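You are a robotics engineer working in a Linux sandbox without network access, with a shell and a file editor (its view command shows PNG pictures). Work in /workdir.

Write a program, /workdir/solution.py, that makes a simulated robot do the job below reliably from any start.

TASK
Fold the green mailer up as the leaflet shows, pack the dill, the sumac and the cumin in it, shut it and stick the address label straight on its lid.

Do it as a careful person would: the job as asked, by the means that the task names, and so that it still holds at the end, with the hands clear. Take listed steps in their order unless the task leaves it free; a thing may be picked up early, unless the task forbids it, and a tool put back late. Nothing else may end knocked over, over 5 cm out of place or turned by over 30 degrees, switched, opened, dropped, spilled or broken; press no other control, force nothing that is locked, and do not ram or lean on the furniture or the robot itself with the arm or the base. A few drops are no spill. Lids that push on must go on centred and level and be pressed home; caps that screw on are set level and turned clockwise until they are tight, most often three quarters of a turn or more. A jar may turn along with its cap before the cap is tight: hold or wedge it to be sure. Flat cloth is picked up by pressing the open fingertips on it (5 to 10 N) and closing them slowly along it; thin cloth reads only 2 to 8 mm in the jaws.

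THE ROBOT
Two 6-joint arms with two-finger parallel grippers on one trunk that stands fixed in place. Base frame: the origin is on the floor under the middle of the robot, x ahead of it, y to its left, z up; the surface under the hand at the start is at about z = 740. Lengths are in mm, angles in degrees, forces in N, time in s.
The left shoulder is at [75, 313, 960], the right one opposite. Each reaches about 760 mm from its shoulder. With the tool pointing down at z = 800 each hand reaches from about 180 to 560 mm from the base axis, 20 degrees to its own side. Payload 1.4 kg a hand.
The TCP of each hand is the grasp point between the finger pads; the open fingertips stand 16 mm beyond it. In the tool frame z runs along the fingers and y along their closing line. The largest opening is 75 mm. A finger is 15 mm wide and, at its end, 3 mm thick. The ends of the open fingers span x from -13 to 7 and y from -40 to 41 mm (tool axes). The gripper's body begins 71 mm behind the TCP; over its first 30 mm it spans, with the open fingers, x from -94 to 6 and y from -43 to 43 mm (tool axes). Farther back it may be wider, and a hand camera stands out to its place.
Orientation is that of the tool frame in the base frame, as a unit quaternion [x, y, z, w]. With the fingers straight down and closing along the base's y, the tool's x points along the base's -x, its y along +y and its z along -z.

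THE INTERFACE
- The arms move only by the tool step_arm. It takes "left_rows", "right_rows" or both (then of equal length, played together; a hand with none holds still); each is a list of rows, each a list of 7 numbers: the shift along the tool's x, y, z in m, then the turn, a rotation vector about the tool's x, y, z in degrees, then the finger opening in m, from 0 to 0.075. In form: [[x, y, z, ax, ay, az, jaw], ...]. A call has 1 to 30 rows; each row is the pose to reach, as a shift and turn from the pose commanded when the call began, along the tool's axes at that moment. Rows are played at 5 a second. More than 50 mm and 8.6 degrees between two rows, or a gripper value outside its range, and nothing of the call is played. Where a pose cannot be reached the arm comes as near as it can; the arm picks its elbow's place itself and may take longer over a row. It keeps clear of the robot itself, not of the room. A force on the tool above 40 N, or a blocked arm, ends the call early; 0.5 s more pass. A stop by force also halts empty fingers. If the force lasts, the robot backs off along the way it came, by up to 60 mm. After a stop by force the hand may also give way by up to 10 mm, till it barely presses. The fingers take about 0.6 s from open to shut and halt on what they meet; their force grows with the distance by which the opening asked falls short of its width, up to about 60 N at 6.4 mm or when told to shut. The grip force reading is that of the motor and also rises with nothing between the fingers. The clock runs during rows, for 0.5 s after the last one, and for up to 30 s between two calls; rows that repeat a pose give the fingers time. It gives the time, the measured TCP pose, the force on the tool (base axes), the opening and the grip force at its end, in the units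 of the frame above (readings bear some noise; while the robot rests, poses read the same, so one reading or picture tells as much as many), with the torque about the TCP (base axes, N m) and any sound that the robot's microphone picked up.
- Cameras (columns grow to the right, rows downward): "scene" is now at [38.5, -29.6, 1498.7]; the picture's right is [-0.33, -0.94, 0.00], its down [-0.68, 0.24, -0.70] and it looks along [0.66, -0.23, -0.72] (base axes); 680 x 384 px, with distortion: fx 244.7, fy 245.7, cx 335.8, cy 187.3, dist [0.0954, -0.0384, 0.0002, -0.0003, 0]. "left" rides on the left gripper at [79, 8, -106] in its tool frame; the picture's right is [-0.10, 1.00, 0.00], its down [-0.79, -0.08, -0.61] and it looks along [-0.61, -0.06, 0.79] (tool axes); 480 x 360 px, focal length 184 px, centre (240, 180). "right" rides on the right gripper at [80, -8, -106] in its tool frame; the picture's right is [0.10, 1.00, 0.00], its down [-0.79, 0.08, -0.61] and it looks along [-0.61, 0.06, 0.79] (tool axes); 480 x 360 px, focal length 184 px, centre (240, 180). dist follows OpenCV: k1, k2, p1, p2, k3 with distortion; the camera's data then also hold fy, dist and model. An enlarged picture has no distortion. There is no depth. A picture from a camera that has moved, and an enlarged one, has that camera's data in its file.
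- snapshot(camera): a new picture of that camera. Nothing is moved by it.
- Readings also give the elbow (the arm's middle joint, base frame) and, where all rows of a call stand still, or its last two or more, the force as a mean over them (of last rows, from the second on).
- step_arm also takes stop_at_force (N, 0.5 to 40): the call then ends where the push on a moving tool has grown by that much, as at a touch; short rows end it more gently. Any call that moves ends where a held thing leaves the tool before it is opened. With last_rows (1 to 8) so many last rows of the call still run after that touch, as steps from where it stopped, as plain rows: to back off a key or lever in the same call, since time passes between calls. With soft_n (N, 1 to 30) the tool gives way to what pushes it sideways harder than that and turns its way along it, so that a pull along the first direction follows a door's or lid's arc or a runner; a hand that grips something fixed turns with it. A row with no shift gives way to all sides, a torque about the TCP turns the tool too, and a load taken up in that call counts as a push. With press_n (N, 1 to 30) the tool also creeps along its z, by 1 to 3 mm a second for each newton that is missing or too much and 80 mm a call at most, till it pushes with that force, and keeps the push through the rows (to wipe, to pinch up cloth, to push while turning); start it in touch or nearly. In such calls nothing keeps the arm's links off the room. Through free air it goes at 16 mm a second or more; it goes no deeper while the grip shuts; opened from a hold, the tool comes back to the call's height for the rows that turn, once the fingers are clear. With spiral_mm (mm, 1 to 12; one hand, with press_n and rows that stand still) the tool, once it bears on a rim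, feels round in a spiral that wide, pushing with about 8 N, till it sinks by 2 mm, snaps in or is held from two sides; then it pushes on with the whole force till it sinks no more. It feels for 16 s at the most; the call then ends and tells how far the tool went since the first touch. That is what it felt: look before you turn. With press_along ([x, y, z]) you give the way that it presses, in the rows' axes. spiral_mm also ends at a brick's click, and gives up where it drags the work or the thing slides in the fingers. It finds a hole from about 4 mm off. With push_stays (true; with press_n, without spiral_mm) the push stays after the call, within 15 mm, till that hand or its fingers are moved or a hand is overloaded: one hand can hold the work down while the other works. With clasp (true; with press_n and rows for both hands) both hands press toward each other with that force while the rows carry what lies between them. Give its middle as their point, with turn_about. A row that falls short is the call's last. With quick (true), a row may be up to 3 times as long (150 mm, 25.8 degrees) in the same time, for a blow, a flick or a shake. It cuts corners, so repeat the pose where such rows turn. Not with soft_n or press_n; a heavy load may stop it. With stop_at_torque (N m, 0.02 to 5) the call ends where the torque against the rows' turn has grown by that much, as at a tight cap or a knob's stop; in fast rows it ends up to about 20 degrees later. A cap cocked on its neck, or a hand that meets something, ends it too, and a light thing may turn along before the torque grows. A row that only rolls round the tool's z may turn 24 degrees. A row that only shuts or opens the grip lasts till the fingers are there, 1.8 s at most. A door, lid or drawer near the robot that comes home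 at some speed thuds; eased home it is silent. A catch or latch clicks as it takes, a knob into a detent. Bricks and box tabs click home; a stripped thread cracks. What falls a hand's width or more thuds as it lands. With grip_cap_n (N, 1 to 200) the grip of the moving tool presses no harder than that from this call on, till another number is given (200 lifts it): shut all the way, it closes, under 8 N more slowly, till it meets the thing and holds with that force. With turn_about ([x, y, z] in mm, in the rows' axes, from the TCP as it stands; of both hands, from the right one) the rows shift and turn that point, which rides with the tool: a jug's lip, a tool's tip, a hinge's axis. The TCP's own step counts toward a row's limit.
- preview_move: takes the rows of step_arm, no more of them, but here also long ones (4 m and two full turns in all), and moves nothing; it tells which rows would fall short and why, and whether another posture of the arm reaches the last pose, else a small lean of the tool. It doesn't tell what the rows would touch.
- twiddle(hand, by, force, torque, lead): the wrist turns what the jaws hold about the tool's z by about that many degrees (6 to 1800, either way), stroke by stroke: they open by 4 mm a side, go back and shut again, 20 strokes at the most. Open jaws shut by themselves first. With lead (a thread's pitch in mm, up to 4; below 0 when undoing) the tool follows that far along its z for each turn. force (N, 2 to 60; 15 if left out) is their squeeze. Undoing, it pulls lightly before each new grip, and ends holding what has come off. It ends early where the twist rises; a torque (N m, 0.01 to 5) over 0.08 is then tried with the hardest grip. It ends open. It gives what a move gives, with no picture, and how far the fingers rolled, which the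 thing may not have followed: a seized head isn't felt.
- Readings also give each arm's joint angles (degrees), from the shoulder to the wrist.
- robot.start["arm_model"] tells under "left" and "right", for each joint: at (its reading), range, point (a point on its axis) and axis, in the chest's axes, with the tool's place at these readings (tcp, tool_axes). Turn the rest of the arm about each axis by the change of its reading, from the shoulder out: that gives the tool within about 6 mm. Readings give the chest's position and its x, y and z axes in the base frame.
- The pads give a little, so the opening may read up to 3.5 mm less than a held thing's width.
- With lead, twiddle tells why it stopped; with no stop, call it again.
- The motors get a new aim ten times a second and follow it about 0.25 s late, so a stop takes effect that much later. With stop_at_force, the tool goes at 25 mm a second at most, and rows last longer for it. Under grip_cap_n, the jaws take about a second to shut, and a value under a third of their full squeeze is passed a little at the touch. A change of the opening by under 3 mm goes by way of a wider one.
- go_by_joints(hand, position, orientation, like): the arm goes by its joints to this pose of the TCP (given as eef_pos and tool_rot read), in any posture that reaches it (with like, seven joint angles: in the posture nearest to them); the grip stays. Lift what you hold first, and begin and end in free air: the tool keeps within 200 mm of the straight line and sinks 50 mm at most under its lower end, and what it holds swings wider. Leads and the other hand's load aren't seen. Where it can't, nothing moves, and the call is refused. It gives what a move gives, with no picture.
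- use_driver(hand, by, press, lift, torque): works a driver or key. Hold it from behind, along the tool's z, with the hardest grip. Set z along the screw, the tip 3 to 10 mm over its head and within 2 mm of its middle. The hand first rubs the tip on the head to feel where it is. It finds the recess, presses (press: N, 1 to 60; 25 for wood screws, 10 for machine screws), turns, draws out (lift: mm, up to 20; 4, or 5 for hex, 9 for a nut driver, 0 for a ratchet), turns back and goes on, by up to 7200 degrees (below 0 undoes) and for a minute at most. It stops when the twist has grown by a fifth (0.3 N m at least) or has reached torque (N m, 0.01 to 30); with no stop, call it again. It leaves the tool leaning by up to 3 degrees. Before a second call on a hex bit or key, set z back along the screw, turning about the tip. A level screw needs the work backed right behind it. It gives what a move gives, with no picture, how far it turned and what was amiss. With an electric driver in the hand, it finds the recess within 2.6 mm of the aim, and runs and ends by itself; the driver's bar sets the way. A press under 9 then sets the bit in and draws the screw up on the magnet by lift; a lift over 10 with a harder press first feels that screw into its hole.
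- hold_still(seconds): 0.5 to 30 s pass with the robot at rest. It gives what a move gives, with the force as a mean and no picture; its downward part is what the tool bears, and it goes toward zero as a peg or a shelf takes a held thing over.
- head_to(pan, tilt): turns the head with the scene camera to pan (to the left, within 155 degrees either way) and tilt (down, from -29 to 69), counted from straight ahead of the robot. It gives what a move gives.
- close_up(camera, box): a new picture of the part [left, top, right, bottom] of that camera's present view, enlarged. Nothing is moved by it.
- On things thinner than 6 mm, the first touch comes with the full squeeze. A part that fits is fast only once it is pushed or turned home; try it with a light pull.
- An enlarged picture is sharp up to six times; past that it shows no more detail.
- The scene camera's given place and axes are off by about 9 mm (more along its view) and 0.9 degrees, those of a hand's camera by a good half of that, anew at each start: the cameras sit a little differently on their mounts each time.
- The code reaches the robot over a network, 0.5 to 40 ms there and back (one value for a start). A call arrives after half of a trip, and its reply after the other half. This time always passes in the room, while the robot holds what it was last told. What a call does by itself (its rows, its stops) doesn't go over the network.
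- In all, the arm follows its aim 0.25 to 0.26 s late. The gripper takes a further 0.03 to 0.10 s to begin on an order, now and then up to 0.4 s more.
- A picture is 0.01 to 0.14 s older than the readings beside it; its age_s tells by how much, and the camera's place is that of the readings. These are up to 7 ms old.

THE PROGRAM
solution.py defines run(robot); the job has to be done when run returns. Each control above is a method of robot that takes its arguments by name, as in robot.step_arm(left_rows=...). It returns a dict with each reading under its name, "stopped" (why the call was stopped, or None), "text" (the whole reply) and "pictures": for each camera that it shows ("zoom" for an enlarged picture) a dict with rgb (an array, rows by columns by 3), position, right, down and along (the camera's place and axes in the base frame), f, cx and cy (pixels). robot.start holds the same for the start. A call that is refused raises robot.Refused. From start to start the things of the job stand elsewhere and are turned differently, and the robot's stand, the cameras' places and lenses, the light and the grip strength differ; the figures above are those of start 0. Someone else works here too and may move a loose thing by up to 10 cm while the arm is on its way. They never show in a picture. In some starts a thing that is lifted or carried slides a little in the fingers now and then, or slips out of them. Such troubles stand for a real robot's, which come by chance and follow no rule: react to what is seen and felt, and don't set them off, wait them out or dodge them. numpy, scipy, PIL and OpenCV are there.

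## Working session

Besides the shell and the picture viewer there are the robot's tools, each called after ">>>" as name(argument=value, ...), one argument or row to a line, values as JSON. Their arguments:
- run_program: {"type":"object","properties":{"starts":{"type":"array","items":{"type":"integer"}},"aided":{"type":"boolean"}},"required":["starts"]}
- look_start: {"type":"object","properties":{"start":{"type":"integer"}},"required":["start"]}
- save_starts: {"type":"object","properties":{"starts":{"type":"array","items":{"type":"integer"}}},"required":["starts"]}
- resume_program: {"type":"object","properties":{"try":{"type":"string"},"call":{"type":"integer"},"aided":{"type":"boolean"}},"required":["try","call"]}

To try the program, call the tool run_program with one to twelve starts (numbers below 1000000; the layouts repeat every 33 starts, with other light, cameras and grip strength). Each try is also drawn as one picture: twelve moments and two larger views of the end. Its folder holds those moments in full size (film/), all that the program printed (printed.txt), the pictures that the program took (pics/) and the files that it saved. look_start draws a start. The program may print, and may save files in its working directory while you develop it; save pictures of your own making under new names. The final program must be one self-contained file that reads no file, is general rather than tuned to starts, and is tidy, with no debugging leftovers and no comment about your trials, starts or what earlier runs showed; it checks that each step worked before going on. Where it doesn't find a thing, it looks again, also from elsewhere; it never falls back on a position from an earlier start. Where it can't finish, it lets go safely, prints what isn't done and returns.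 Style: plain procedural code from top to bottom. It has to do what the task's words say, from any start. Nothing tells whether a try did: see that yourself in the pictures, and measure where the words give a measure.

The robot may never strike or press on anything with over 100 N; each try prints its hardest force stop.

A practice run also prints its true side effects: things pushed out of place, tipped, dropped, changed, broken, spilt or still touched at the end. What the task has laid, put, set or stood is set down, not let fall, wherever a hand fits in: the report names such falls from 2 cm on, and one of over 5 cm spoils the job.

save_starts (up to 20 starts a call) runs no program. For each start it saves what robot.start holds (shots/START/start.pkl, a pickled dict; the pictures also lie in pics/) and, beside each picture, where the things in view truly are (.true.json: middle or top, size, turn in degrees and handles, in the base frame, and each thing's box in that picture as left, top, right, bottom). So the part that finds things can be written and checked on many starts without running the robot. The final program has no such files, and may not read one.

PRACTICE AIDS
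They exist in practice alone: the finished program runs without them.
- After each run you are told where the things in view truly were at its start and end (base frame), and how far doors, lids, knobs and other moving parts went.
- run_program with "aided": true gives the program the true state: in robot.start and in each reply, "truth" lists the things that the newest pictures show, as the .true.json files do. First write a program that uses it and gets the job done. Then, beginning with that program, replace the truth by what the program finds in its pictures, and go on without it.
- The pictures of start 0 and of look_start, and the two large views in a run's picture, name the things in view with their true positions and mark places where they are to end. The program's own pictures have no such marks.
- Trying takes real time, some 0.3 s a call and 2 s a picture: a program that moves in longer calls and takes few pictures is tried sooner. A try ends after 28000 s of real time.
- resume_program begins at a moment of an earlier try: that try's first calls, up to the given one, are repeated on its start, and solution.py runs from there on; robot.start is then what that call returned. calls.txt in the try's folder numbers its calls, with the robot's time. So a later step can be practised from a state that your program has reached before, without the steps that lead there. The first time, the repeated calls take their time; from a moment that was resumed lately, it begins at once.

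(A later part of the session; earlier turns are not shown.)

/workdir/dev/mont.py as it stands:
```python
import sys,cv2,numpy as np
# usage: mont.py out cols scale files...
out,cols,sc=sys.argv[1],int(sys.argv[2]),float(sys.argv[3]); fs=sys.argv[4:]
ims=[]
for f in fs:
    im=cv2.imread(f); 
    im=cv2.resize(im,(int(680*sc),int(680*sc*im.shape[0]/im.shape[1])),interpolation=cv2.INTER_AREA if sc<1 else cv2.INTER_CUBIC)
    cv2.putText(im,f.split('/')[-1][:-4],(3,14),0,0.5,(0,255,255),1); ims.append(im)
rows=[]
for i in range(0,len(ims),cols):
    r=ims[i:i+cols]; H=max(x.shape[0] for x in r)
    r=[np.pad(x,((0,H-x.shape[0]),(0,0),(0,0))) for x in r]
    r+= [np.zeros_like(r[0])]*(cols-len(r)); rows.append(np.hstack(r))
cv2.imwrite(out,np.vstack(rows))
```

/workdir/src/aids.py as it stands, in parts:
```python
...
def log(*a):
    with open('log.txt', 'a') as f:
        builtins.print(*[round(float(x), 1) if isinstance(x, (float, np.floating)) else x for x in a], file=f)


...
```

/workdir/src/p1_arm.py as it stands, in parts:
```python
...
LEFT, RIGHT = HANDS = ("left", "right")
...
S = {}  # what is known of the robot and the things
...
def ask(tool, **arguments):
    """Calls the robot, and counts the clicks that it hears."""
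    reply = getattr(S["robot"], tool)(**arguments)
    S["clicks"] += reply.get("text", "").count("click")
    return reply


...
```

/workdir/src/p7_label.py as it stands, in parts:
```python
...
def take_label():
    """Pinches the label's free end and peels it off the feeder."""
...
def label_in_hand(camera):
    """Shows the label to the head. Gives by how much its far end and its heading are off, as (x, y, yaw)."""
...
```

```bash
cd /workdir && cat dev/pic.py; ls -d runs/*070* tries/*070* 2>/dev/null | head; ls
```

```text
"""pic.py RUN START cols scale call... : montage (/tmp/a.png) of the first zoom at or after each call"""
import sys,glob,os,subprocess
d='/workdir/runs/%s_start%s/'%(sys.argv[1],sys.argv[2])
calls=[int(l.split()[0]) for l in open(d+'calls.txt') if 'close_up' in l]
pics=sorted(glob.glob(d+'pics/*_zoom.png'),key=lambda f:int(os.path.basename(f).split('_')[0]))
if len(calls)!=len(pics): print('mismatch',len(calls),len(pics))
k0=len(calls)-len(pics)
fs=[pics[next(i for i,c in enumerate(calls) if c>=int(a))-k0] for a in sys.argv[5:]]
print([os.path.basename(f) for f in fs])
subprocess.run(['python3','/workdir/dev/mont.py','/tmp/a.png',sys.argv[3],sys.argv[4]]+fs)
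runs/070_start214
runs/070_start215
runs/070_start217
runs/070_start218
runs/070_start219
runs/070_start221
runs/070_start223
runs/070_start224
runs/070_start226
runs/070_start227
__pycache__
backup
dev
pics
runs
shots
solution.py
src
start0
```

```bash
cd /workdir && sed -n 530,562p runs/070_start226/calls.txt | cut -c1-120; python3 dev/pic.py 070 226 3 0.6 543 548 550 552 554 556
```

```text
530 736.4 s hold_still
531 736.4 s close_up
532 736.6 s close_up
533 736.6 s close_up
534 739.2 s step_arm
535 739.2 s snapshot
536 739.5 s close_up
537 743.4 s step_arm
538 745.0 s step_arm
539 745.0 s snapshot
540 746.1 s step_arm
541 746.2 s snapshot
542 747.9 s step_arm
543 748.6 s step_arm
544 748.7 s close_up
545 750.6 s step_arm
546 751.4 s step_arm
547 752.1 s step_arm
548 752.8 s step_arm
549 752.8 s close_up
550 754.4 s step_arm
551 754.4 s close_up
552 758.0 s step_arm
553 758.0 s close_up
554 761.8 s step_arm
555 761.8 s close_up
556 764.0 s step_arm
557 764.0 s close_up
558 766.2 s step_arm
559 766.2 s close_up
560 766.2 s close_up
561 766.3 s close_up
562 770.1 s step_arm
['593_zoom.png', '598_zoom.png', '600_zoom.png', '602_zoom.png', '604_zoom.png', '606_zoom.png']
```

View /tmp/a.png

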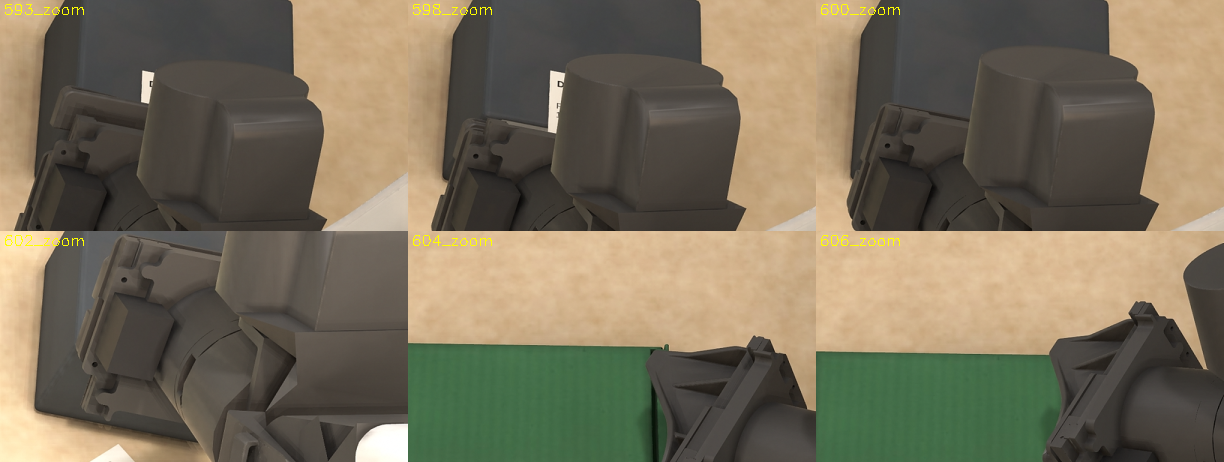

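```bash
cd /workdir && ls runs/070_start226/pics | grep -E '^(58[5-9]|59|60[0-3])' | grep png | tr '\n' ' '; cat src/aids.py | head -80
```

```text
585_zoom.png 588_right.png 590_right.png 593_zoom.png 598_zoom.png 600_zoom.png 602_zoom.png 

# ---------------------------------------------------------------- practice aids (not in the final program)
import pickle, base64, zlib, builtins, time as _time
np.set_printoptions(precision=1, suppress=True, linewidth=220)
DEV = dict(calls=0, truth={}, t0=_time.process_time())


def wrap(a):
    return (a + 180) % 360 - 180


def force(hand):
    return np.array(S["reply"][hand + "_wrist_force"], float)


def log(*a):
    with open('log.txt', 'a') as f:
        builtins.print(*[round(float(x), 1) if isinstance(x, (float, np.floating)) else x for x in a], file=f)


class Counted:
    def __init__(self, robot):
        self.r = robot; self.start = robot.start; self.Refused = robot.Refused
        self.keep(robot.start)

    def keep(self, reply):
        t = reply.get('truth')
        if t:
            t = t['things'] if isinstance(t, dict) else t
            DEV['fresh'] = {x['name'] for x in t}
            DEV['truth'].update({x['name']: x for x in t})

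    def __getattr__(self, name):
        def call(**k):
            try:
                reply = getattr(self.r, name)(**k)
            except self.Refused as e:
                log('REFUSED', name, str(e)[:200]); raise
            DEV['calls'] += 1
            self.keep(reply)
            for line in reply.get('text', '').split('\n'):
                if name in ('step_arm', 'hold_still') and line and not line.startswith(('clock', 'left_', 'right_', 'chest', 'head', 'left joints', 'right joints', 'stops so far', 'truth')):
                    log('  #%d TEXT' % DEV['calls'], line[:200])
            return reply
        return call


def note_miss(hand, tip, q, miss):
    if miss > 12 or miss > 1.5 and DEV.get('lastmiss') != DEV['calls']:
        DEV['lastmiss'] = DEV['calls']
        log('UNREACH', hand, to_box(tip), q, miss)


def note_reply(reply):
    if reply['stopped']:
        log('  #%d STOPPED' % DEV['calls'], reply['stopped'])


def short(name):
    n = name.replace('green mailer ', '')
    return {'lid': 'lid', 'tuck flap': 'tuck', 'left lid wing': 'lwg', 'right lid wing': 'rwg'}.get(n) or ''.join(w[0] for w in n.split())


def true_angles():
    return {short(k): v['now'] for k, v in DEV['truth'].items() if 'now' in v}


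def true_box():
    m = DEV['truth'].get('green mailer')
    return m and np.array([*m['centre'][:2], m['yaw']])


def fmt(v, d=0):
    return '[' + ' '.join('%g' % (round(float(x), d) + 0) for x in v) + ']'


def angs(tag=''):
    m = DEV['truth'].get('green mailer')
    if not m or 'dev_frame' not in S:
```

```bash
cd /workdir && for r in 067 069 070; do for d in runs/${r}_start*; do echo "== $d $(grep -E '^label \[' $d/log.txt | tail -1 | cut -c1-60)"; grep -E '^seen|deep R|raised R|pinched R\[3|peeled|^in hand' $d/log.txt | awk '/^seen/{s=$0; next} /deep|raised|peeled/{match($0,/e\[[^]]*\]/); printf "%s %s ", $2, substr($0,RSTART,RLENGTH); next} /in hand/{printf "| %s ", $0} END{print " ", s}' ; done; done | paste - - | sed 's/runs\///' | cut -c1-260
```

```text
== 067_start134 	  
== 067_start135 label [ 376.9 -273.3  -56.3   75. ] 180 60	t736 e[-1 0 0] t738 e[0 -1 0] t744 e[0 1 0] | in hand [ 0.8  0.9 -0.4 -2.8] 0.9   seen [ 373.  -278.8  -56.2   79.7] 1.0
== 067_start136 label [ 393.5 -413.6  -78.4   75. ] 180 55	t755 e[0 0 1] t758 e[0 0 0] t763 e[1 1 0] | in hand [ 2.6 -0.2 -0.3 -2.9] 0.9   seen [ 389.9 -414.7  -78.4   78.7] 1.0
== 067_start141 label [ 544.4 -366.3  -68.7   75. ] 0 60	t703 e[1 2 2] t705 e[1 1 1] t710 e[0 -2 -3] | in hand [ 0.8 -2.7 -0.4 -2.8] 0.9   seen [ 544.3 -369.1  -68.    77. ] 0.9
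== 067_start144 label [ 471.9 -209.7  -83.4   75. ] 0 60	t723 e[0 0 1] t727 e[2 -2 -3] t732 e[2 -2 -4] | in hand [-0.2 -4.8 -1.1 -3.8] 0.8   seen [ 472.3 -214.1  -82.7   77.8] 1.0
== 067_start150 label [ 459.9 -397.5  -53.6   75. ] 180 60	t702 e[0 1 0] t706 e[0 1 1] t711 e[0 1 0] | in hand [ 1.1  0.1 -0.5 -2.9] 0.9   seen [ 456.5 -402.1  -53.2   79. ] 1.0
== 067_start152 label [ 432.7 -359.8  -94.3   75. ] 0 50	t799 e[0 0 1] t802 e[1 0 0] t807 e[1 0 -1] | in hand [-1.7 -1.3 -0.1 -3.2] 0.7   seen [ 432.  -365.6  -93.9   78.1] 0.9
== 067_start154 label [ 326.5 -430.7  -98.1   75. ] 180 40	t706 e[1 0 0] t710 e[0 0 0] t715 e[1 -3 1] | in hand [ 2.4 -2.2 -1.1 -2.9] 0.8   seen [ 324.6 -432.3  -98.    78. ] 0.9
== 067_start156 label [ 348.8 -408.   -62.3   75. ] 180 55	t704 e[0 1 1] t708 e[0 0 0] t713 e[1 1 1] | in hand [ 1.7 -1.6 -1.4 -2.8] 0.9   seen [ 347.  -413.2  -61.7   77.8] 1.0
== 067_start159 label [ 479.6 -321.6  -94.6   75. ] 0 60	t740 e[0 1 1] t742 e[0 0 0] t748 e[0 -2 -2] | in hand [ 0.2 -0.7 -1.3 -3.2] 0.9   seen [ 478.9 -327.2  -94.    79.4] 1.0
== 067_start162 label [ 327.  -336.1  -58.7   75. ] 180 45	t728 e[-2 0 0] t732 e[-1 -1 0] t737 e[0 0 1] | in hand [ 3.5 -1.2 -1.  -2.3] 0.9   seen [ 324.8 -338.8  -58.6   77.4] 0.9
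== 067_start164 label [ 541.8 -293.  -124.3   75. ] 0 60	t680 e[-1 1 0] t682 e[-1 0 -1] t687 e[0 0 -2] | in hand [-5.5 -4.3 -1.5 -4.3] 0.7   seen [ 539.1 -296.6 -123.8   80. ] 1.0
== 069_start165 label [ 431.6 -442.3  -57.6   75. ] 180 60	t763 e[0 0 0] t766 e[1 0 0] t771 e[2 1 0] | in hand [ 0.6  0.2 -0.1 -2.9] 0.9   seen [ 425.7 -450.9  -57.    80.6] 1.0
== 069_start166 	  
== 069_start170 	  
== 069_start171 	  
== 069_start172 label [ 468.8 -251.4 -124.9   75. ] 0 60	t768 e[-1 0 0] t771 e[1 -1 0] t776 e[0 0 -1] | in hand [-3.3  0.2  0.3 -2.7] 0.9   seen [ 466.5 -253.4 -124.7   77.8] 1.0
== 069_start173 label [ 385.2 -283.4 -103.1   75. ] 0 50	t852 e[-1 0 0] t855 e[0 1 1] t860 e[-1 0 -1] | in hand [-3.3 -3.7  0.  -4.4] 0.8   seen [ 383.4 -287.5 -102.7   78.2] 1.0
== 069_start175 label [ 492.7 -184.9  -95.2   75. ] 0 60	t729 e[0 -1 0] t731 e[0 -1 1] t736 e[2 -5 -2] | in hand [ 0.  0.  0. -3.] 0 | in hand [ 0.  0.  0. -3.] 0 | in hand [ 0.  0.  0. -3.] 0 t764 e[-1 1 0] t769 e[1 0 0] t774 e[0 -2 -5] | in hand [-7.6  0.4 -
== 069_start176 	  
== 069_start178 label [ 594.8 -366.   -55.9   75. ] 180 60	t801 e[0 1 1] t804 e[-1 0 0] t809 e[-3 -3 0] | in hand [-0.2 -3.   1.2 -4.6] 0.8   seen [ 590.2 -369.6  -55.9   78.4] 1.0
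== 069_start179 label [ 532.3 -412.  -110.3   75. ] 0 60	t787 e[0 1 0] t790 e[-1 -1 -1] t795 e[-1 -4 -7] | in hand [-5.1 -1.6 -1.5 -3.4] 0.9   seen [ 530.4 -417.3 -109.5   81.4] 1.0
== 069_start180 	  
== 069_start185 	  
== 070_start214 label [ 438.9 -339.3  -78.8   75. ] 0 50	t743 e[1 1 1] t746 e[0 1 1] t751 e[2 0 0] | in hand [ 1.  -2.7 -0.8 -2.9] 0.9   seen [ 438.  -344.6  -78.4   76.8] 0.9
== 070_start215 label [ 502.  -346.8 -106.4   75. ] 0 60	t779 e[-1 1 1] t783 e[1 2 3] t788 e[0 0 0] | in hand [-1.8 -1.  -1.4 -3.3] 0.8   seen [ 499.7 -351.9 -105.8   80.8] 1.0
== 070_start217 label [ 388.2 -337.4 -108.7   75. ] 0 50	t766 e[0 0 -1] t769 e[0 0 0] t774 e[-1 1 0] | in hand [-1.9 -4.3 -0.1 -3. ] 0.9   seen [ 386.9 -341.4 -108.3   76.9] 1.0
== 070_start218 label [ 440.4 -347.4  -93.4   75. ] 0 50	t828 e[0 1 1] t831 e[-1 1 1] t836 e[0 1 1] | in hand [-1.7 -4.4 -0.7 -3.4] 0.9   seen [ 440.4 -351.7  -92.8   77.8] 1.0
== 070_start219 label [ 388.7 -337.2 -116.9   75. ] 0 55	t770 e[0 0 1] t772 e[0 0 0] t778 e[0 0 0] | in hand [-0.7 -2.3  0.4 -3.4] 0.7   seen [ 386.9 -340.  -116.4   77.9] 1.0
== 070_start221 label [ 472.3 -352.8 -112.7   75. ] 0 60	t742 e[-1 1 1] t745 e[1 0 1] t750 e[1 -1 -1] | in hand [-2.9  0.  -1.1 -3. ] 0.9   seen [ 471.1 -357.8 -112.    79. ] 1.0
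== 070_start223 label [ 511.  -292.8  -60.    75. ] 0 60	t734 e[0 0 0] t736 e[0 0 1] t741 e[0 -2 -2] | in hand [-1.8 -0.2 -0.2 -2.9] 0.9   seen [ 511.8 -302.3  -59.2   78.4] 1.0
== 070_start224 label [ 537.5 -218.1 -118.3   75. ] 0 60	t774 e[-2 1 1] t777 e[0 0 0] t782 e[-1 0 0] | in hand [-5.2 -1.6 -0.1 -4. ] 0.9   seen [ 537.1 -220.8 -117.9   77.4] 1.0
== 070_start226 label [ 435.4 -353.9 -103.2   75. ] 0 50	t749 e[0 0 -1] t753 e[0 -2 -2] t758 e[0 2 6] | in hand [ 0.  0.  0. -3.] 0 | in hand [ 0.  0.  0. -3.] 0 | in hand [ 0.  0.  0. -3.] 0   seen [ 435.2 -359.3 -102.7   78.3] 1.0
== 070_start227 label [ 624.4 -420.8  -53.4   75. ] 180 60	t771 e[-1 0 -1] t774 e[0 -1 1] t780 e[-1 -1 0] | in hand [ 0.3 -2.9 -0.9 -3.5] 0.8   seen [ 620.8 -424.1  -52.8   77.6] 1.0
```

```bash
cd /workdir && python3 dev/mont.py /tmp/a.png 2 1.3 runs/070_start226/pics/588_right.png runs/070_start226/pics/590_right.png; cat src/p3_things.py
```

```text
# ---------------------------------------------------------------- finding the tins

TINS = ("dill", "sumac", "cumin")
TIN = 22.0  # a tin's height
BOARD = 8.0  # the thickness of the board that the tins stand on


def paint(name, rgb):
    """From 0 to 1, how like that tin's paint each pixel is: dill is blue, sumac red and cumin yellow."""
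    r, g, b = np.moveaxis(rgb, -1, 0)
    tint = {"dill": (b - g) / (b + g + 20) + 0.22, "sumac": (r - g) / (r + g + 20),
            "cumin": (np.minimum(g, 2 * g - 0.7 * r) - b) / (g + b + 20) * (r > g)}[name]
    return np.clip((tint - 0.22) / 0.12, 0, 1)


def see_tin(cam, name, P, span):
    """The tin's foot within span of the point P and at its height, and how well the tin's paint fits there."""
    x, y = np.meshgrid(*[np.arange(-span - 55, span + 56.0)] * 2, indexing="ij")
    points = P + np.stack([x, y, np.full_like(x, TIN)], -1)
    top = paint(name, sample(cam["rgb"].astype(np.float32), project(cam, points)))
    ray, grid = cam["position"] - P, np.moveaxis(np.mgrid[-55:56, -55:56], 0, 2)
    radius = np.array([np.linalg.norm(grid - ray[:2] * depth / ray[2], axis=2) for depth in np.linspace(0, TIN, 9)])
    label = radius[0] < 14
    painted, around = (radius.min(0) < 20.5) & (radius[0] > 15.5), (radius.min(0) > 22) & (radius.min(0) < 28)
    weights = painted / painted.sum() - 0.5 * label / label.sum() - 0.6 * around / around.sum()
    _, share, _, (column, row) = cv2.minMaxLoc(cv2.matchTemplate(top, weights.astype(np.float32), cv2.TM_CCORR))
    return points[row + 55, column + 55] - TIN * UP, share


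def in_mailer(P):
    return (np.abs(to_box(P)[:2]) < [85, 45]).all()


def floor_at(P):
    """The height of what a tin at P stands on."""
    on_board = "board" not in S or (np.abs(to_box(P, S["board"])[:2]) < [135, 65]).all()
    return TABLE + (CARD if in_mailer(P) else BOARD * on_board)


def find_tin(name, near=None):
    """The tin's foot, seen from the head: near a point, or else anywhere on the table, with the left hand moved aside."""
    for look in range(near is None, 4):
        if look > 1:
            travel(left=[raised(S["aim"][LEFT], 40), (parked if look == 2 else aside)(LEFT)])
        if look:
            near = see_tin(scene_view(), name, np.array([540, 330 if look == 1 else 100, TABLE + BOARD]), 330 if look == 1 else 520)[0]
        zoom = scene_zoom(near, 70)
        P = see_tin(zoom, name, near, 50)[0]
        P, share = see_tin(zoom, name, np.r_[P[:2], floor_at(P)], 12)
        note_tin(name, P, share)
        if share > 0.3:
            return P
    raise Trouble(f"the {name} was not found")


def find_board():
    """Finds the tins, and the board by the two of them that stand most as they were set out on it."""
    S["tins"] = {name: find_tin(name) for name in TINS}
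    dill, sumac, cumin = S["tins"].values()
    _, middle, along = min(((abs(np.linalg.norm(along) - 170), middle, along) for middle, along in (
        ((dill + cumin) / 2, cumin - dill), (sumac, 2 * (cumin - sumac)), (sumac, 2 * (sumac - dill)))), key=lambda way: way[0])
    S["board"] = np.r_[middle[:2], np.degrees(np.arctan2(along[1], along[0]))]


# ---------------------------------------------------------------- finding the label

FEEDER = 75.0  # the label's height over the table
LABEL = np.array([(25, 35, 0), (-25, 35, 0), (-25, -35, 0), (25, -35, 0)], float)


def paper(cam, P, size):
    """How much like white paper each pixel is near the point P, with print up to size across wiped out."""
    pixels = size * cam["f"] / np.linalg.norm(P - cam["position"])
    light = cv2.GaussianBlur(cam["rgb"].astype(np.float32).min(2), (0, 0), 0.6)
    light = cv2.morphologyEx(light, cv2.MORPH_CLOSE, np.ones((int(pixels) | 1,) * 2))
    white = np.percentile(sample(light, project(cam, P + rectangle(24, 24)[0])[None]), 70)
    return np.clip(light / (white + 1), 0, 1)


def label_rim(x):
    """The label's rim on the feeder, for x = (x, y, yaw, height)."""
    P, N = rectangle(50, 70)
    return to_world(P + x[3] * UP, x), N @ frame(x)[1].T


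def search_label(cam):
    """The three likeliest places of the white label on the front of its dark feeder, right of the mailer."""
    light = cv2.morphologyEx(from_above(cam, TABLE + FEEDER, 2).min(2), cv2.MORPH_CLOSE, np.ones((5, 5))) + 1
    light = np.clip(np.log(light / np.percentile(light[140:280, 100:320], 60)), -0.5, 0.3)
    light[:60] = light[:, 320:] = 0
    for _ in range(3):
        place = best_match(light, LABEL, range(-140, -39, 5), 12, 2, LABEL * [2.2, 1.6, 0] + [0, 47, 0])[0]
        yield place
        cv2.circle(light, (int(place[1] + 700) // 2, int(place[0] - 100) // 2), 22, -0.2, -1)


def see_label(place, reach):
    """The label near a place (x, y, yaw, height) in an enlarged picture from the head, and the share of its rim that shows."""
    middle = to_world(place[3] * UP, place)
    zoom = scene_zoom(middle, 70)
    return fit_rim(zoom, paper(zoom, middle, 3), label_rim, place, [20, 20, 20, 0.01], (reach, 8, 3))


def find_label():
    """The label's place on its feeder as (x, y, yaw, height). Where it doesn't show, the right hand moves aside."""
    for look in range(3):
        if look:
            travel(right=[raised(S["aim"][RIGHT], 40), (parked if look == 1 else aside)(RIGHT)])
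        for rough in search_label(scene_view()):
            place, agree = see_label([*rough, FEEDER], 16)
            note_label(place, agree)
            if agree > 0.6:
                return place
    raise Trouble("the label was not found")
```

View /tmp/a.png

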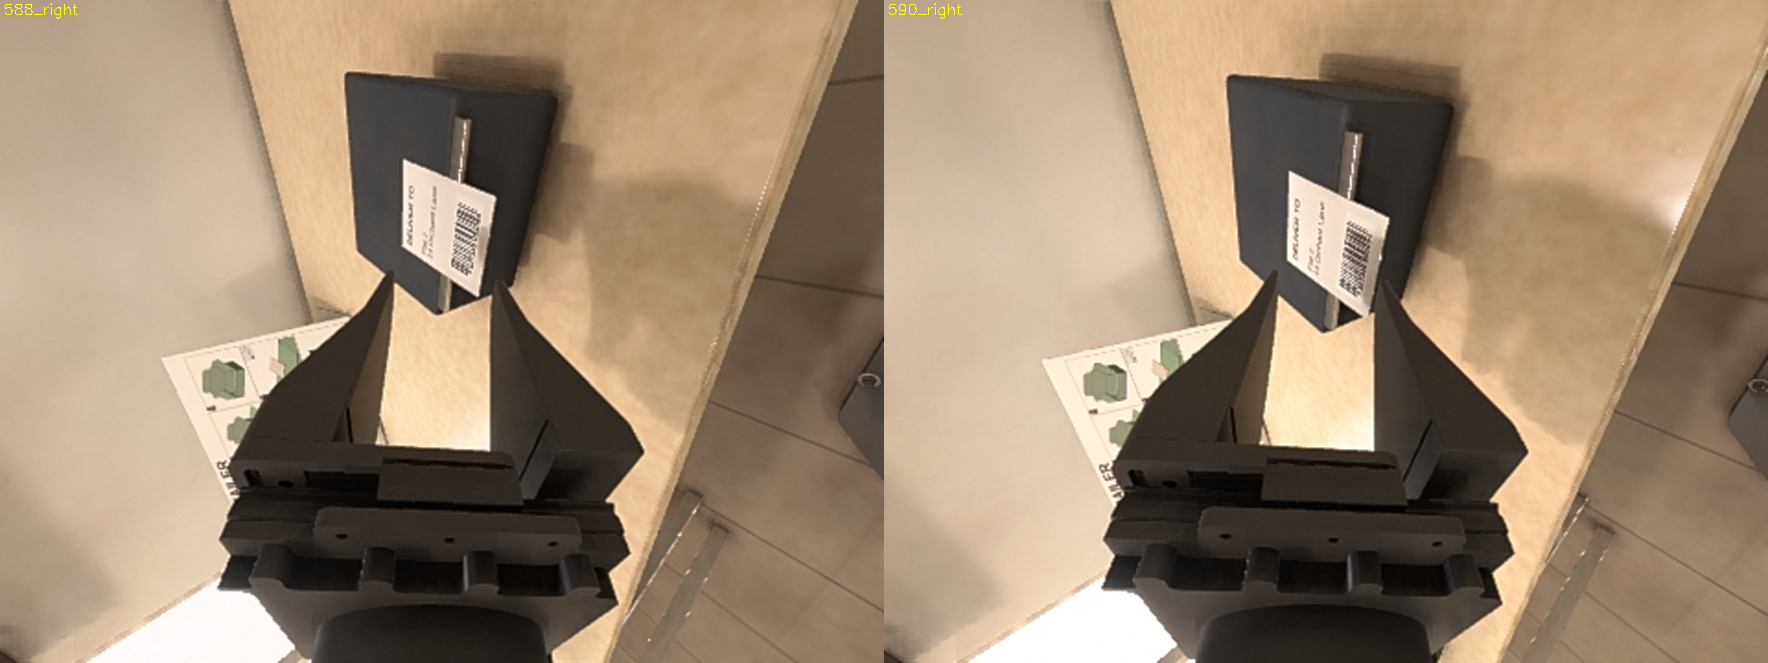

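```bash
cd /workdir && cat src/p1_arm.py; grep -n "def lpeek" -A8 src/aids.py; grep -n "def hand_view" -A40 src/p2_see.py
```

```text
"""Folds the green mailer, packs the three tins, shuts it and labels it.

Lengths are in mm, angles in degrees, forces in N. The box frame has its origin under the middle of
the mailer's base, X along the front wall to the robot's right, Y toward the lid and Z up.
"""
import re
from contextlib import suppress

import cv2
import numpy as np
from scipy.optimize import least_squares
from scipy.spatial.transform import Rotation

LEFT, RIGHT = HANDS = ("left", "right")
SIDE = {LEFT: -1, RIGHT: 1}
TABLE = 740.0
UP = np.array([0.0, 0.0, 1.0])
JOINTS = [0, 1, 3, 4, 5, 6]
TIP = 16.0
PLATFORM = np.array([160.0, 880.0])  # front and top of what the arms stand on
GIVE = np.array([0.16, 0.16, 0.16, 4.7, 4.7, 4.7])  # degrees a joint yields for each N m
STICK = np.array([0.1, 0.25, 0.14, 1.3, 0.6, 0.5])  # degrees a moving joint trails by friction
USUAL = np.r_[np.zeros(18), 0.4, 0, 0]  # an arm's calibration before it is measured
S = {}  # what is known of the robot and the things


class Trouble(Exception):
    """A step of the job did not work."""


# ---------------------------------------------------------------- geometry

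def other(hand):
    return LEFT if hand == RIGHT else RIGHT


def sin(a):
    return np.sin(np.radians(a))


def cos(a):
    return np.cos(np.radians(a))


def unit(v):
    return np.asarray(v, float) / np.linalg.norm(v)


def cross(a, b):
    return np.array([a[1] * b[2] - a[2] * b[1], a[2] * b[0] - a[0] * b[2], a[0] * b[1] - a[1] * b[0]])


def turn(x, y, z):
    """The rotation matrix of a rotation vector."""
    return cv2.Rodrigues(np.radians([x, y, z]))[0]


def turn_of(R):
    return np.degrees(Rotation.from_matrix(R).as_rotvec())


def frame(place):
    """Origin and axes of a thing that lies on the table at (x, y, yaw)."""
    return np.array([place[0], place[1], TABLE]), turn(0, 0, place[2])


def to_world(P, place=None):
    o, R = frame(S["box"] if place is None else place)
    return o + np.asarray(P, float) @ R.T


def to_box(P, place=None):
    o, R = frame(S["box"] if place is None else place)
    return (np.asarray(P, float) - o) @ R


# ---------------------------------------------------------------- the arms

def ask(tool, **arguments):
    """Calls the robot, and counts the clicks that it hears."""
    reply = getattr(S["robot"], tool)(**arguments)
    S["clicks"] += reply.get("text", "").count("click")
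    return reply


def arm_model(start, hand):
    m = start["arm_model"][hand]
    C, o = np.array(start["chest axes"], float).T, np.array(start["chest position"], float)
    axes = Rotation.from_matrix(C @ np.array(m["tool_axes"]).T).as_matrix()
    return dict(at=np.array(m["at"])[JOINTS], range=np.array(m["range"])[JOINTS],
                point=np.array(m["point"])[JOINTS] @ C.T + o,
                axis=np.array([unit(a) for a in np.array(m["axis"])[JOINTS]]) @ C.T,
                tcp=C @ np.array(m["tcp"]) + o, axes=axes)


def chain(hand, q):
    """TCP, tool axes, joint points and joint axes as the motors tell them."""
    m = S["model"][hand]
    R, t, points, axes = np.eye(3), np.zeros(3), [], []
    for p, a, angle in zip(m["point"], m["axis"], q - m["at"]):
        points.append(R @ p + t)
        axes.append(R @ a)
        Q = turn(*(a * angle))
        t, R = t + R @ (p - Q @ p), R @ Q
    return R @ m["tcp"] + t, R @ m["axes"], np.array(points), np.array(axes)


def true_chain(hand, q, cal=None):
    """The same, corrected for joint offsets, sag and the place of the arm's foot."""
    cal = S["cal"][hand] if cal is None else cal
    p, R, points, axes = chain(hand, q)
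    masses = np.array([(points[2] + points[3]) / 2, (points[3] + points[4]) / 2, points[5], p + R @ [-38, 0, -95]])
    weights = np.array([0.98, 0.47, 0.4, 0.7]) * 9.81e-3
    q = q + cal[:6]
    for k, usual in enumerate((4.8, 0.3, 0.0)):
        lever = weights[k:] @ (masses[k:] - points[k + 2])
        q[k + 2] += cal[18 + k] * (lever[0] * axes[k + 2][1] - lever[1] * axes[k + 2][0] - usual)
    p, R, points, axes = chain(hand, q)
    G, foot = turn(*cal[9:12]), points[0]
    return foot + G @ (p - foot) + cal[6:9], G @ R, (points - foot) @ G.T + foot + cal[6:9], axes @ G.T


def solve(hand, tip, R, q):
    """Joint angles that bring the point between the fingertips to tip, and what is left of the error."""
    low, high = S["model"][hand]["range"].T + [[2], [-2]]
    low[2] = 15
    for _ in range(50):
        p, Q, points, axes = true_chain(hand, q)
        p = p + TIP * Q[:, 2]
        error = np.r_[tip - p, 150 * np.radians(turn_of(R @ Q.T))]
        if np.linalg.norm(error) < 0.1:
            break
        J = np.vstack([np.cross(axes, p - points).T, 150 * axes.T])
        d = np.degrees(np.linalg.solve(J.T @ J + 25 * np.eye(6), J.T @ error))
        q = np.clip(q + d * min(1, 15 / (np.abs(d).max() + 1e-9)), low, high)
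    return q, np.linalg.norm(error)


def reach(hand, aim):
    """Joint angles for an aim, or None if the arm can't get there clear of the robot's own platform."""
    d = aim[0] - S["model"][hand]["point"][0]
    for roll in (0, -80, 80):
        q, miss = solve(hand, aim[0], aim[1], np.array([np.degrees(np.arctan2(d[1], d[0])), 40, 90, 45, 90, roll]))
        p, R, points, axes = true_chain(hand, q)
        motor = points[4] + 80 * axes[4] * np.sign((points[5] - points[4]) @ axes[4])
        parts = np.vstack([points[3:], motor, p + R @ [88, 0, -118]])
        if miss < 1 and (np.linalg.norm(np.maximum(parts[:, ::2] - PLATFORM, 0), axis=1) > [62, 62, 62, 42, 36]).all():
            return q
    return None


def joints(hand):
    return np.array(S["reply"][hand + "_joint angles"], float)[JOINTS]


def reading(hand):
    reply = S["reply"]
    return np.array(reply[hand + "_eef_pos"], float), Rotation.from_quat(reply[hand + "_tool_rot"]).as_matrix()


def where(hand):
    """The point between the fingertips and the tool axes, as they truly are."""
    q = joints(hand)
    p, R = true_chain(hand, q)[:2]
    return p + TIP * R[:, 2] + reading(hand)[0] - chain(hand, q)[0], R


def opening(hand):
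    return S["reply"][hand + "_opening"]


def take_over(hand, jaw):
    """Goes on from the measured pose, as the robot does after a stop."""
    S["sent"][hand] = reading(hand)
    S["aim"][hand] = (*where(hand), jaw, np.zeros(3))
    S["q"][hand] = joints(hand)
    S["lead"][hand] = np.zeros(6)
    S["bias"][hand] = np.zeros(3)


def grip_axes(camera, lean_x=0, lean_y=0):
    """Tool axes in the box frame: the camera's side lies at that azimuth, the hand's top leans toward X and Y."""
    x = np.array([cos(camera), sin(camera), 0])
    return turn(-lean_y, lean_x, 0) @ np.column_stack([x, cross(-UP, x), -UP])


def pose(P, Q, jaw, push=(0, 0, 0), place=None):
    """An aim for a hand, given in the box frame: fingertips at P, axes Q, and the force it is to exert."""
    o, R = frame(S["box"] if place is None else place)
    return o + R @ np.asarray(P, float), R @ Q, jaw, R @ np.asarray(push, float)


def shifted_aim(aim, shift):
    """An aim shifted along the box axes."""
    return (aim[0] + frame(S["box"])[1] @ np.asarray(shift, float), *aim[1:])


def changed(hand, shift=(0, 0, 0), jaw=None, push=None):
    """The hand's present aim, shifted or with another opening or push."""
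    tip, R, old_jaw, old_push = shifted_aim(S["aim"][hand], shift)
    return tip, R, old_jaw if jaw is None else jaw, old_push if push is None else frame(S["box"])[1] @ np.asarray(push, float)


def raised(aim, height):
    return (aim[0] + height * UP, *aim[1:])


def between(a, b, t):
    R = a[1] @ turn(*(turn_of(a[1].T @ b[1]) * t))
    return a[0] + (b[0] - a[0]) * t, R, a[2] + (b[2] - a[2]) * t, a[3] + (b[3] - a[3]) * t


def rows_needed(a, b, step):
    angle = np.linalg.norm(turn_of(a[1].T @ b[1]))
    return int(np.ceil(max(0.5, np.linalg.norm(b[0] - a[0]) / step, angle / 6, np.linalg.norm(b[3] - a[3]) / 5)))


def command(hand, aim, slack=12):
    """The pose to send so that the soft, sticky arm comes to this aim."""
    tip, R, _, push = aim
    q, miss = solve(hand, tip + S["bias"][hand], R, S["q"][hand])
    note_miss(hand, tip, q, miss)
    if miss > slack:
        raise Trouble(f"a pose is out of the {hand} arm's reach")
    _, _, points, axes = true_chain(hand, q)
    S["lead"][hand] = np.clip(S["lead"][hand] + np.clip(2 * (q - S["q"][hand]), -1.2, 1.2), -STICK, STICK)
    S["q"][hand] = q
    return chain(hand, q + S["lead"][hand] + GIVE * (np.cross(axes, tip - points) @ push) / 1000)[:2]


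def send(plan, hands, options):
    """Sends the first rows of a plan in one call. Gives the rows that are left."""
    first, sent = plan[0], S["sent"]
    n = 1 + int(max(max(np.linalg.norm(first[hand][0] - sent[hand][0]) / 49,
                        np.linalg.norm(turn_of(sent[hand][1].T @ first[hand][1])) / 8.5) for hand in hands))
    plan = [{hand: between((*sent[hand], first[hand][2], 0), first[hand], (i + 1) / n) for hand in hands}
            for i in range(n)] + plan[1:]
    call = {}
    for hand in hands:
        p0, R0 = sent[hand]
        call[hand + "_rows"] = [[*(R0.T @ (p - p0) / 1000), *turn_of(R0.T @ R), float(np.clip(jaw, 0, 75)) / 1000]
                                for p, R, jaw, _ in (row[hand] for row in plan[:30])]
    holding = [hand for hand in HANDS if S["aim"][hand][2] == 0 and opening(hand) > 1.2]
    reply = S["reply"] = ask("step_arm", **call, **options)
    sent.update({hand: plan[:30][-1][hand][:2] for hand in hands})
    note_reply(reply)
    short = max(map(float, re.findall(r"short by ([\d.]+) mm", reply["text"])), default=0)
    if reply["stopped"] or short:
        S["adrift"].update(hands)
    if not reply["stopped"] and short < 13:
        return plan[30:]
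    slipped = re.search(r"row (\d+).*held thing left", reply["stopped"] or "")
    for hand in hands:
        sent[hand] = reading(hand)
    if slipped and not S["carrying"] and all(opening(hand) > 1.2 for hand in holding):
        return plan[int(slipped[1]):] or plan[-1:]
    for hand in hands:
        take_over(hand, plan[:30][-1][hand][2])
    raise Trouble(reply["stopped"] or "an arm fell short of its aim")


def move(step=35, slack=12, **options):
    """Takes the hands through lists of aims (left=, right=) together. No aim may be out of reach by more than slack."""
    paths = {hand: options.pop(hand) for hand in HANDS if hand in options}
    now, plan = {hand: S["aim"][hand] for hand in paths}, []
    last = {hand: (*S["sent"][hand], now[hand][2], 0) for hand in paths}
    for k in range(max(len(path) for path in paths.values())):
        goal = {hand: path[min(k, len(path) - 1)] for hand, path in paths.items()}
        n = max(rows_needed(now[hand], goal[hand], step) for hand in paths)
        for i in range(n):
            aims = {hand: between(now[hand], goal[hand], (i + 1) / n) for hand in paths}
            row = {hand: (*command(hand, aim, slack), aim[2], 0) for hand, aim in aims.items()}
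            parts = 1 + int(max(max(np.linalg.norm(row[hand][0] - last[hand][0]) / 49,
                                    np.linalg.norm(turn_of(last[hand][1].T @ row[hand][1])) / 8.5) for hand in paths))
            plan += [{hand: between(last[hand], row[hand], (j + 1) / parts) for hand in paths} for j in range(parts)]
            last = row
        now = goal
    for hand in paths:
        jaw = S["aim"][hand][2]
        for row in plan[:-1]:
            jaw = row[hand][2] if abs(row[hand][2] - jaw) > 3.1 else jaw
            row[hand] = (*row[hand][:2], jaw, 0)
    while plan:
        plan = send(plan, list(paths), options)
    S["aim"].update(now)


def trim(hand, within=1.2):
    """Corrects what a hand in free air is still off its aim."""
    for _ in range(3):
        error = S["aim"][hand][0] - where(hand)[0]
        if np.abs(error).max() < within:
            break
        S["bias"][hand] = np.clip(S["bias"][hand] + 0.8 * error, -12, 12)
        move(**{hand: [S["aim"][hand]]})


def settle(hand):
    """Sends the arm by its joints to its aim, so that the commanded pose is known exactly, as it isn't after a stop."""
    p, R = command(hand, S["aim"][hand], 150)
    S["reply"] = ask("go_by_joints", hand=hand, position=p.tolist(), orientation=Rotation.from_matrix(R).as_quat().tolist(),
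                     like=list(S["reply"][hand + "_joint angles"]))
    S["sent"][hand] = p, R
    S["adrift"].discard(hand)


def travel(slack=40, **paths):
    """A move through free air."""
    for hand in paths:
        S["bias"][hand] = np.zeros(3)
        if hand in S["adrift"] and S["aim"][hand][0][2] > TABLE + 80:
            with suppress(S["robot"].Refused):
                settle(hand)
    move(step=45, slack=slack, **paths)


def swing(hand, aim):
    """A wide move through free air, along a straight line in the joints' angles that doesn't dip."""
    start, goal, path = S["q"][hand], reach(hand, aim), []
    if goal is None:
        raise Trouble(f"a pose is out of the {hand} arm's reach")
    for t in np.linspace(0, 1, 9)[1:-1]:
        p, R = true_chain(hand, start + (goal - start) * t)[:2]
        tip, straight = p + TIP * R[:, 2], between(S["aim"][hand], aim, t)
        path.append((np.r_[tip[:2], max(tip[2], straight[0][2])], R, *straight[2:]))
    travel(slack=150, **{hand: path + [aim]})


def wait(seconds):
    S["reply"] = ask("hold_still", seconds=seconds)
120:def lpeek(place=None):
121-    scene_zoom(to_world([19, 0, 70]) if place is None else to_world([0, 0, 90], place), 70); log_label()
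122-
123-
124-def mark(name):
125-    state = {k: v for k, v in S.items() if k != 'robot'}
126-    if 'wide' in state: state['wide'] = dict(state['wide'], rgb=np.zeros_like(state['wide']['rgb']))
127-    state['reply'] = {k: v for k, v in state['reply'].items() if k not in ('pictures', 'truth', 'text')}
128-    pickle.dump((DEV['calls'], base64.b64encode(zlib.compress(pickle.dumps((state, DEV['truth'])))).decode()), open('mark_%s.pkl' % name, 'wb'))
51:def hand_view(hand):
52-    cam = ask("snapshot", camera=hand)["pictures"][hand]
53-    return on_hand(hand, cam, joints(hand)), cam
54-
55-
56-def on_hand(hand, cam, q, cal=None):
57-    """The hand's camera where the calibration puts it."""
58-    cal = S["cal"][hand] if cal is None else cal
59-    p, R = true_chain(hand, q, cal)[:2]
60-    offset, axes = S["mount"][hand]
61-    return placed(cam, p + R @ (offset + cal[12:15]), R @ turn(*cal[15:18]) @ axes)
62-
63-
64-def from_above(cam, z, scale):
65-    """The picture laid flat at height z: rows run along x and columns along y, from (100, -700) on."""
66-    x, y = np.meshgrid(np.arange(100, 900, scale), np.arange(-700, 700, scale), indexing="ij")
67-    return sample(cam["rgb"], project(cam, np.stack([x, y, np.full_like(x, z)], -1).astype(float))).astype(np.float32)
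68-
69-
70-def greenness(rgb):
71-    return (rgb[..., 1] - rgb[..., 0]) / (rgb[..., 1] + rgb[..., 0] + 10)
72-
73-
74-def warmth(rgb):
75-    return (rgb[..., 0] - rgb[..., 2]) / (rgb[..., 0] + rgb[..., 2] + 10)
76-
77-
78-def note_colours(cam):
79-    """Notes how green the table and the card look in this light, and how warm and how bright the table."""
80-    P, N = blank_outline()
81-    table, card = (sample(cam["rgb"].astype(np.float32), project(cam, to_world(P + d * N))[None]) for d in (10, -8))
82-    S["colours"] = np.median(greenness(table)), np.median(greenness(card)), np.median(warmth(table)), np.median(table[..., 0])
83-
84-
85-def across_rim(cam, image, P, N, s):
86-    """Samples the image across a rim, at s pixels outward from its points P, whose outward normals are N.
87-
88-    Gives the points' pixels, the rim's normals in the picture, the samples and which points are in view.
89-    """
90-    uv = project(cam, P)
91-    along = project(cam, P + np.cross(UP, N)) - uv
```

```bash
cd /workdir && cat > src/x.py <<'E'
def turn_mailer():
    pass


def lpeek(place=None):
    ask("close_up", camera="right", box=[185, 85, 305, 205])


def x_step():
    take_label()
    log('bias', S['bias'][RIGHT])
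    label_in_hand(S["camera side"])
E
python3 dev/build.py survey,calibrate_arms,x_step
```

```text
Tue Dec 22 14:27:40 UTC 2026
```

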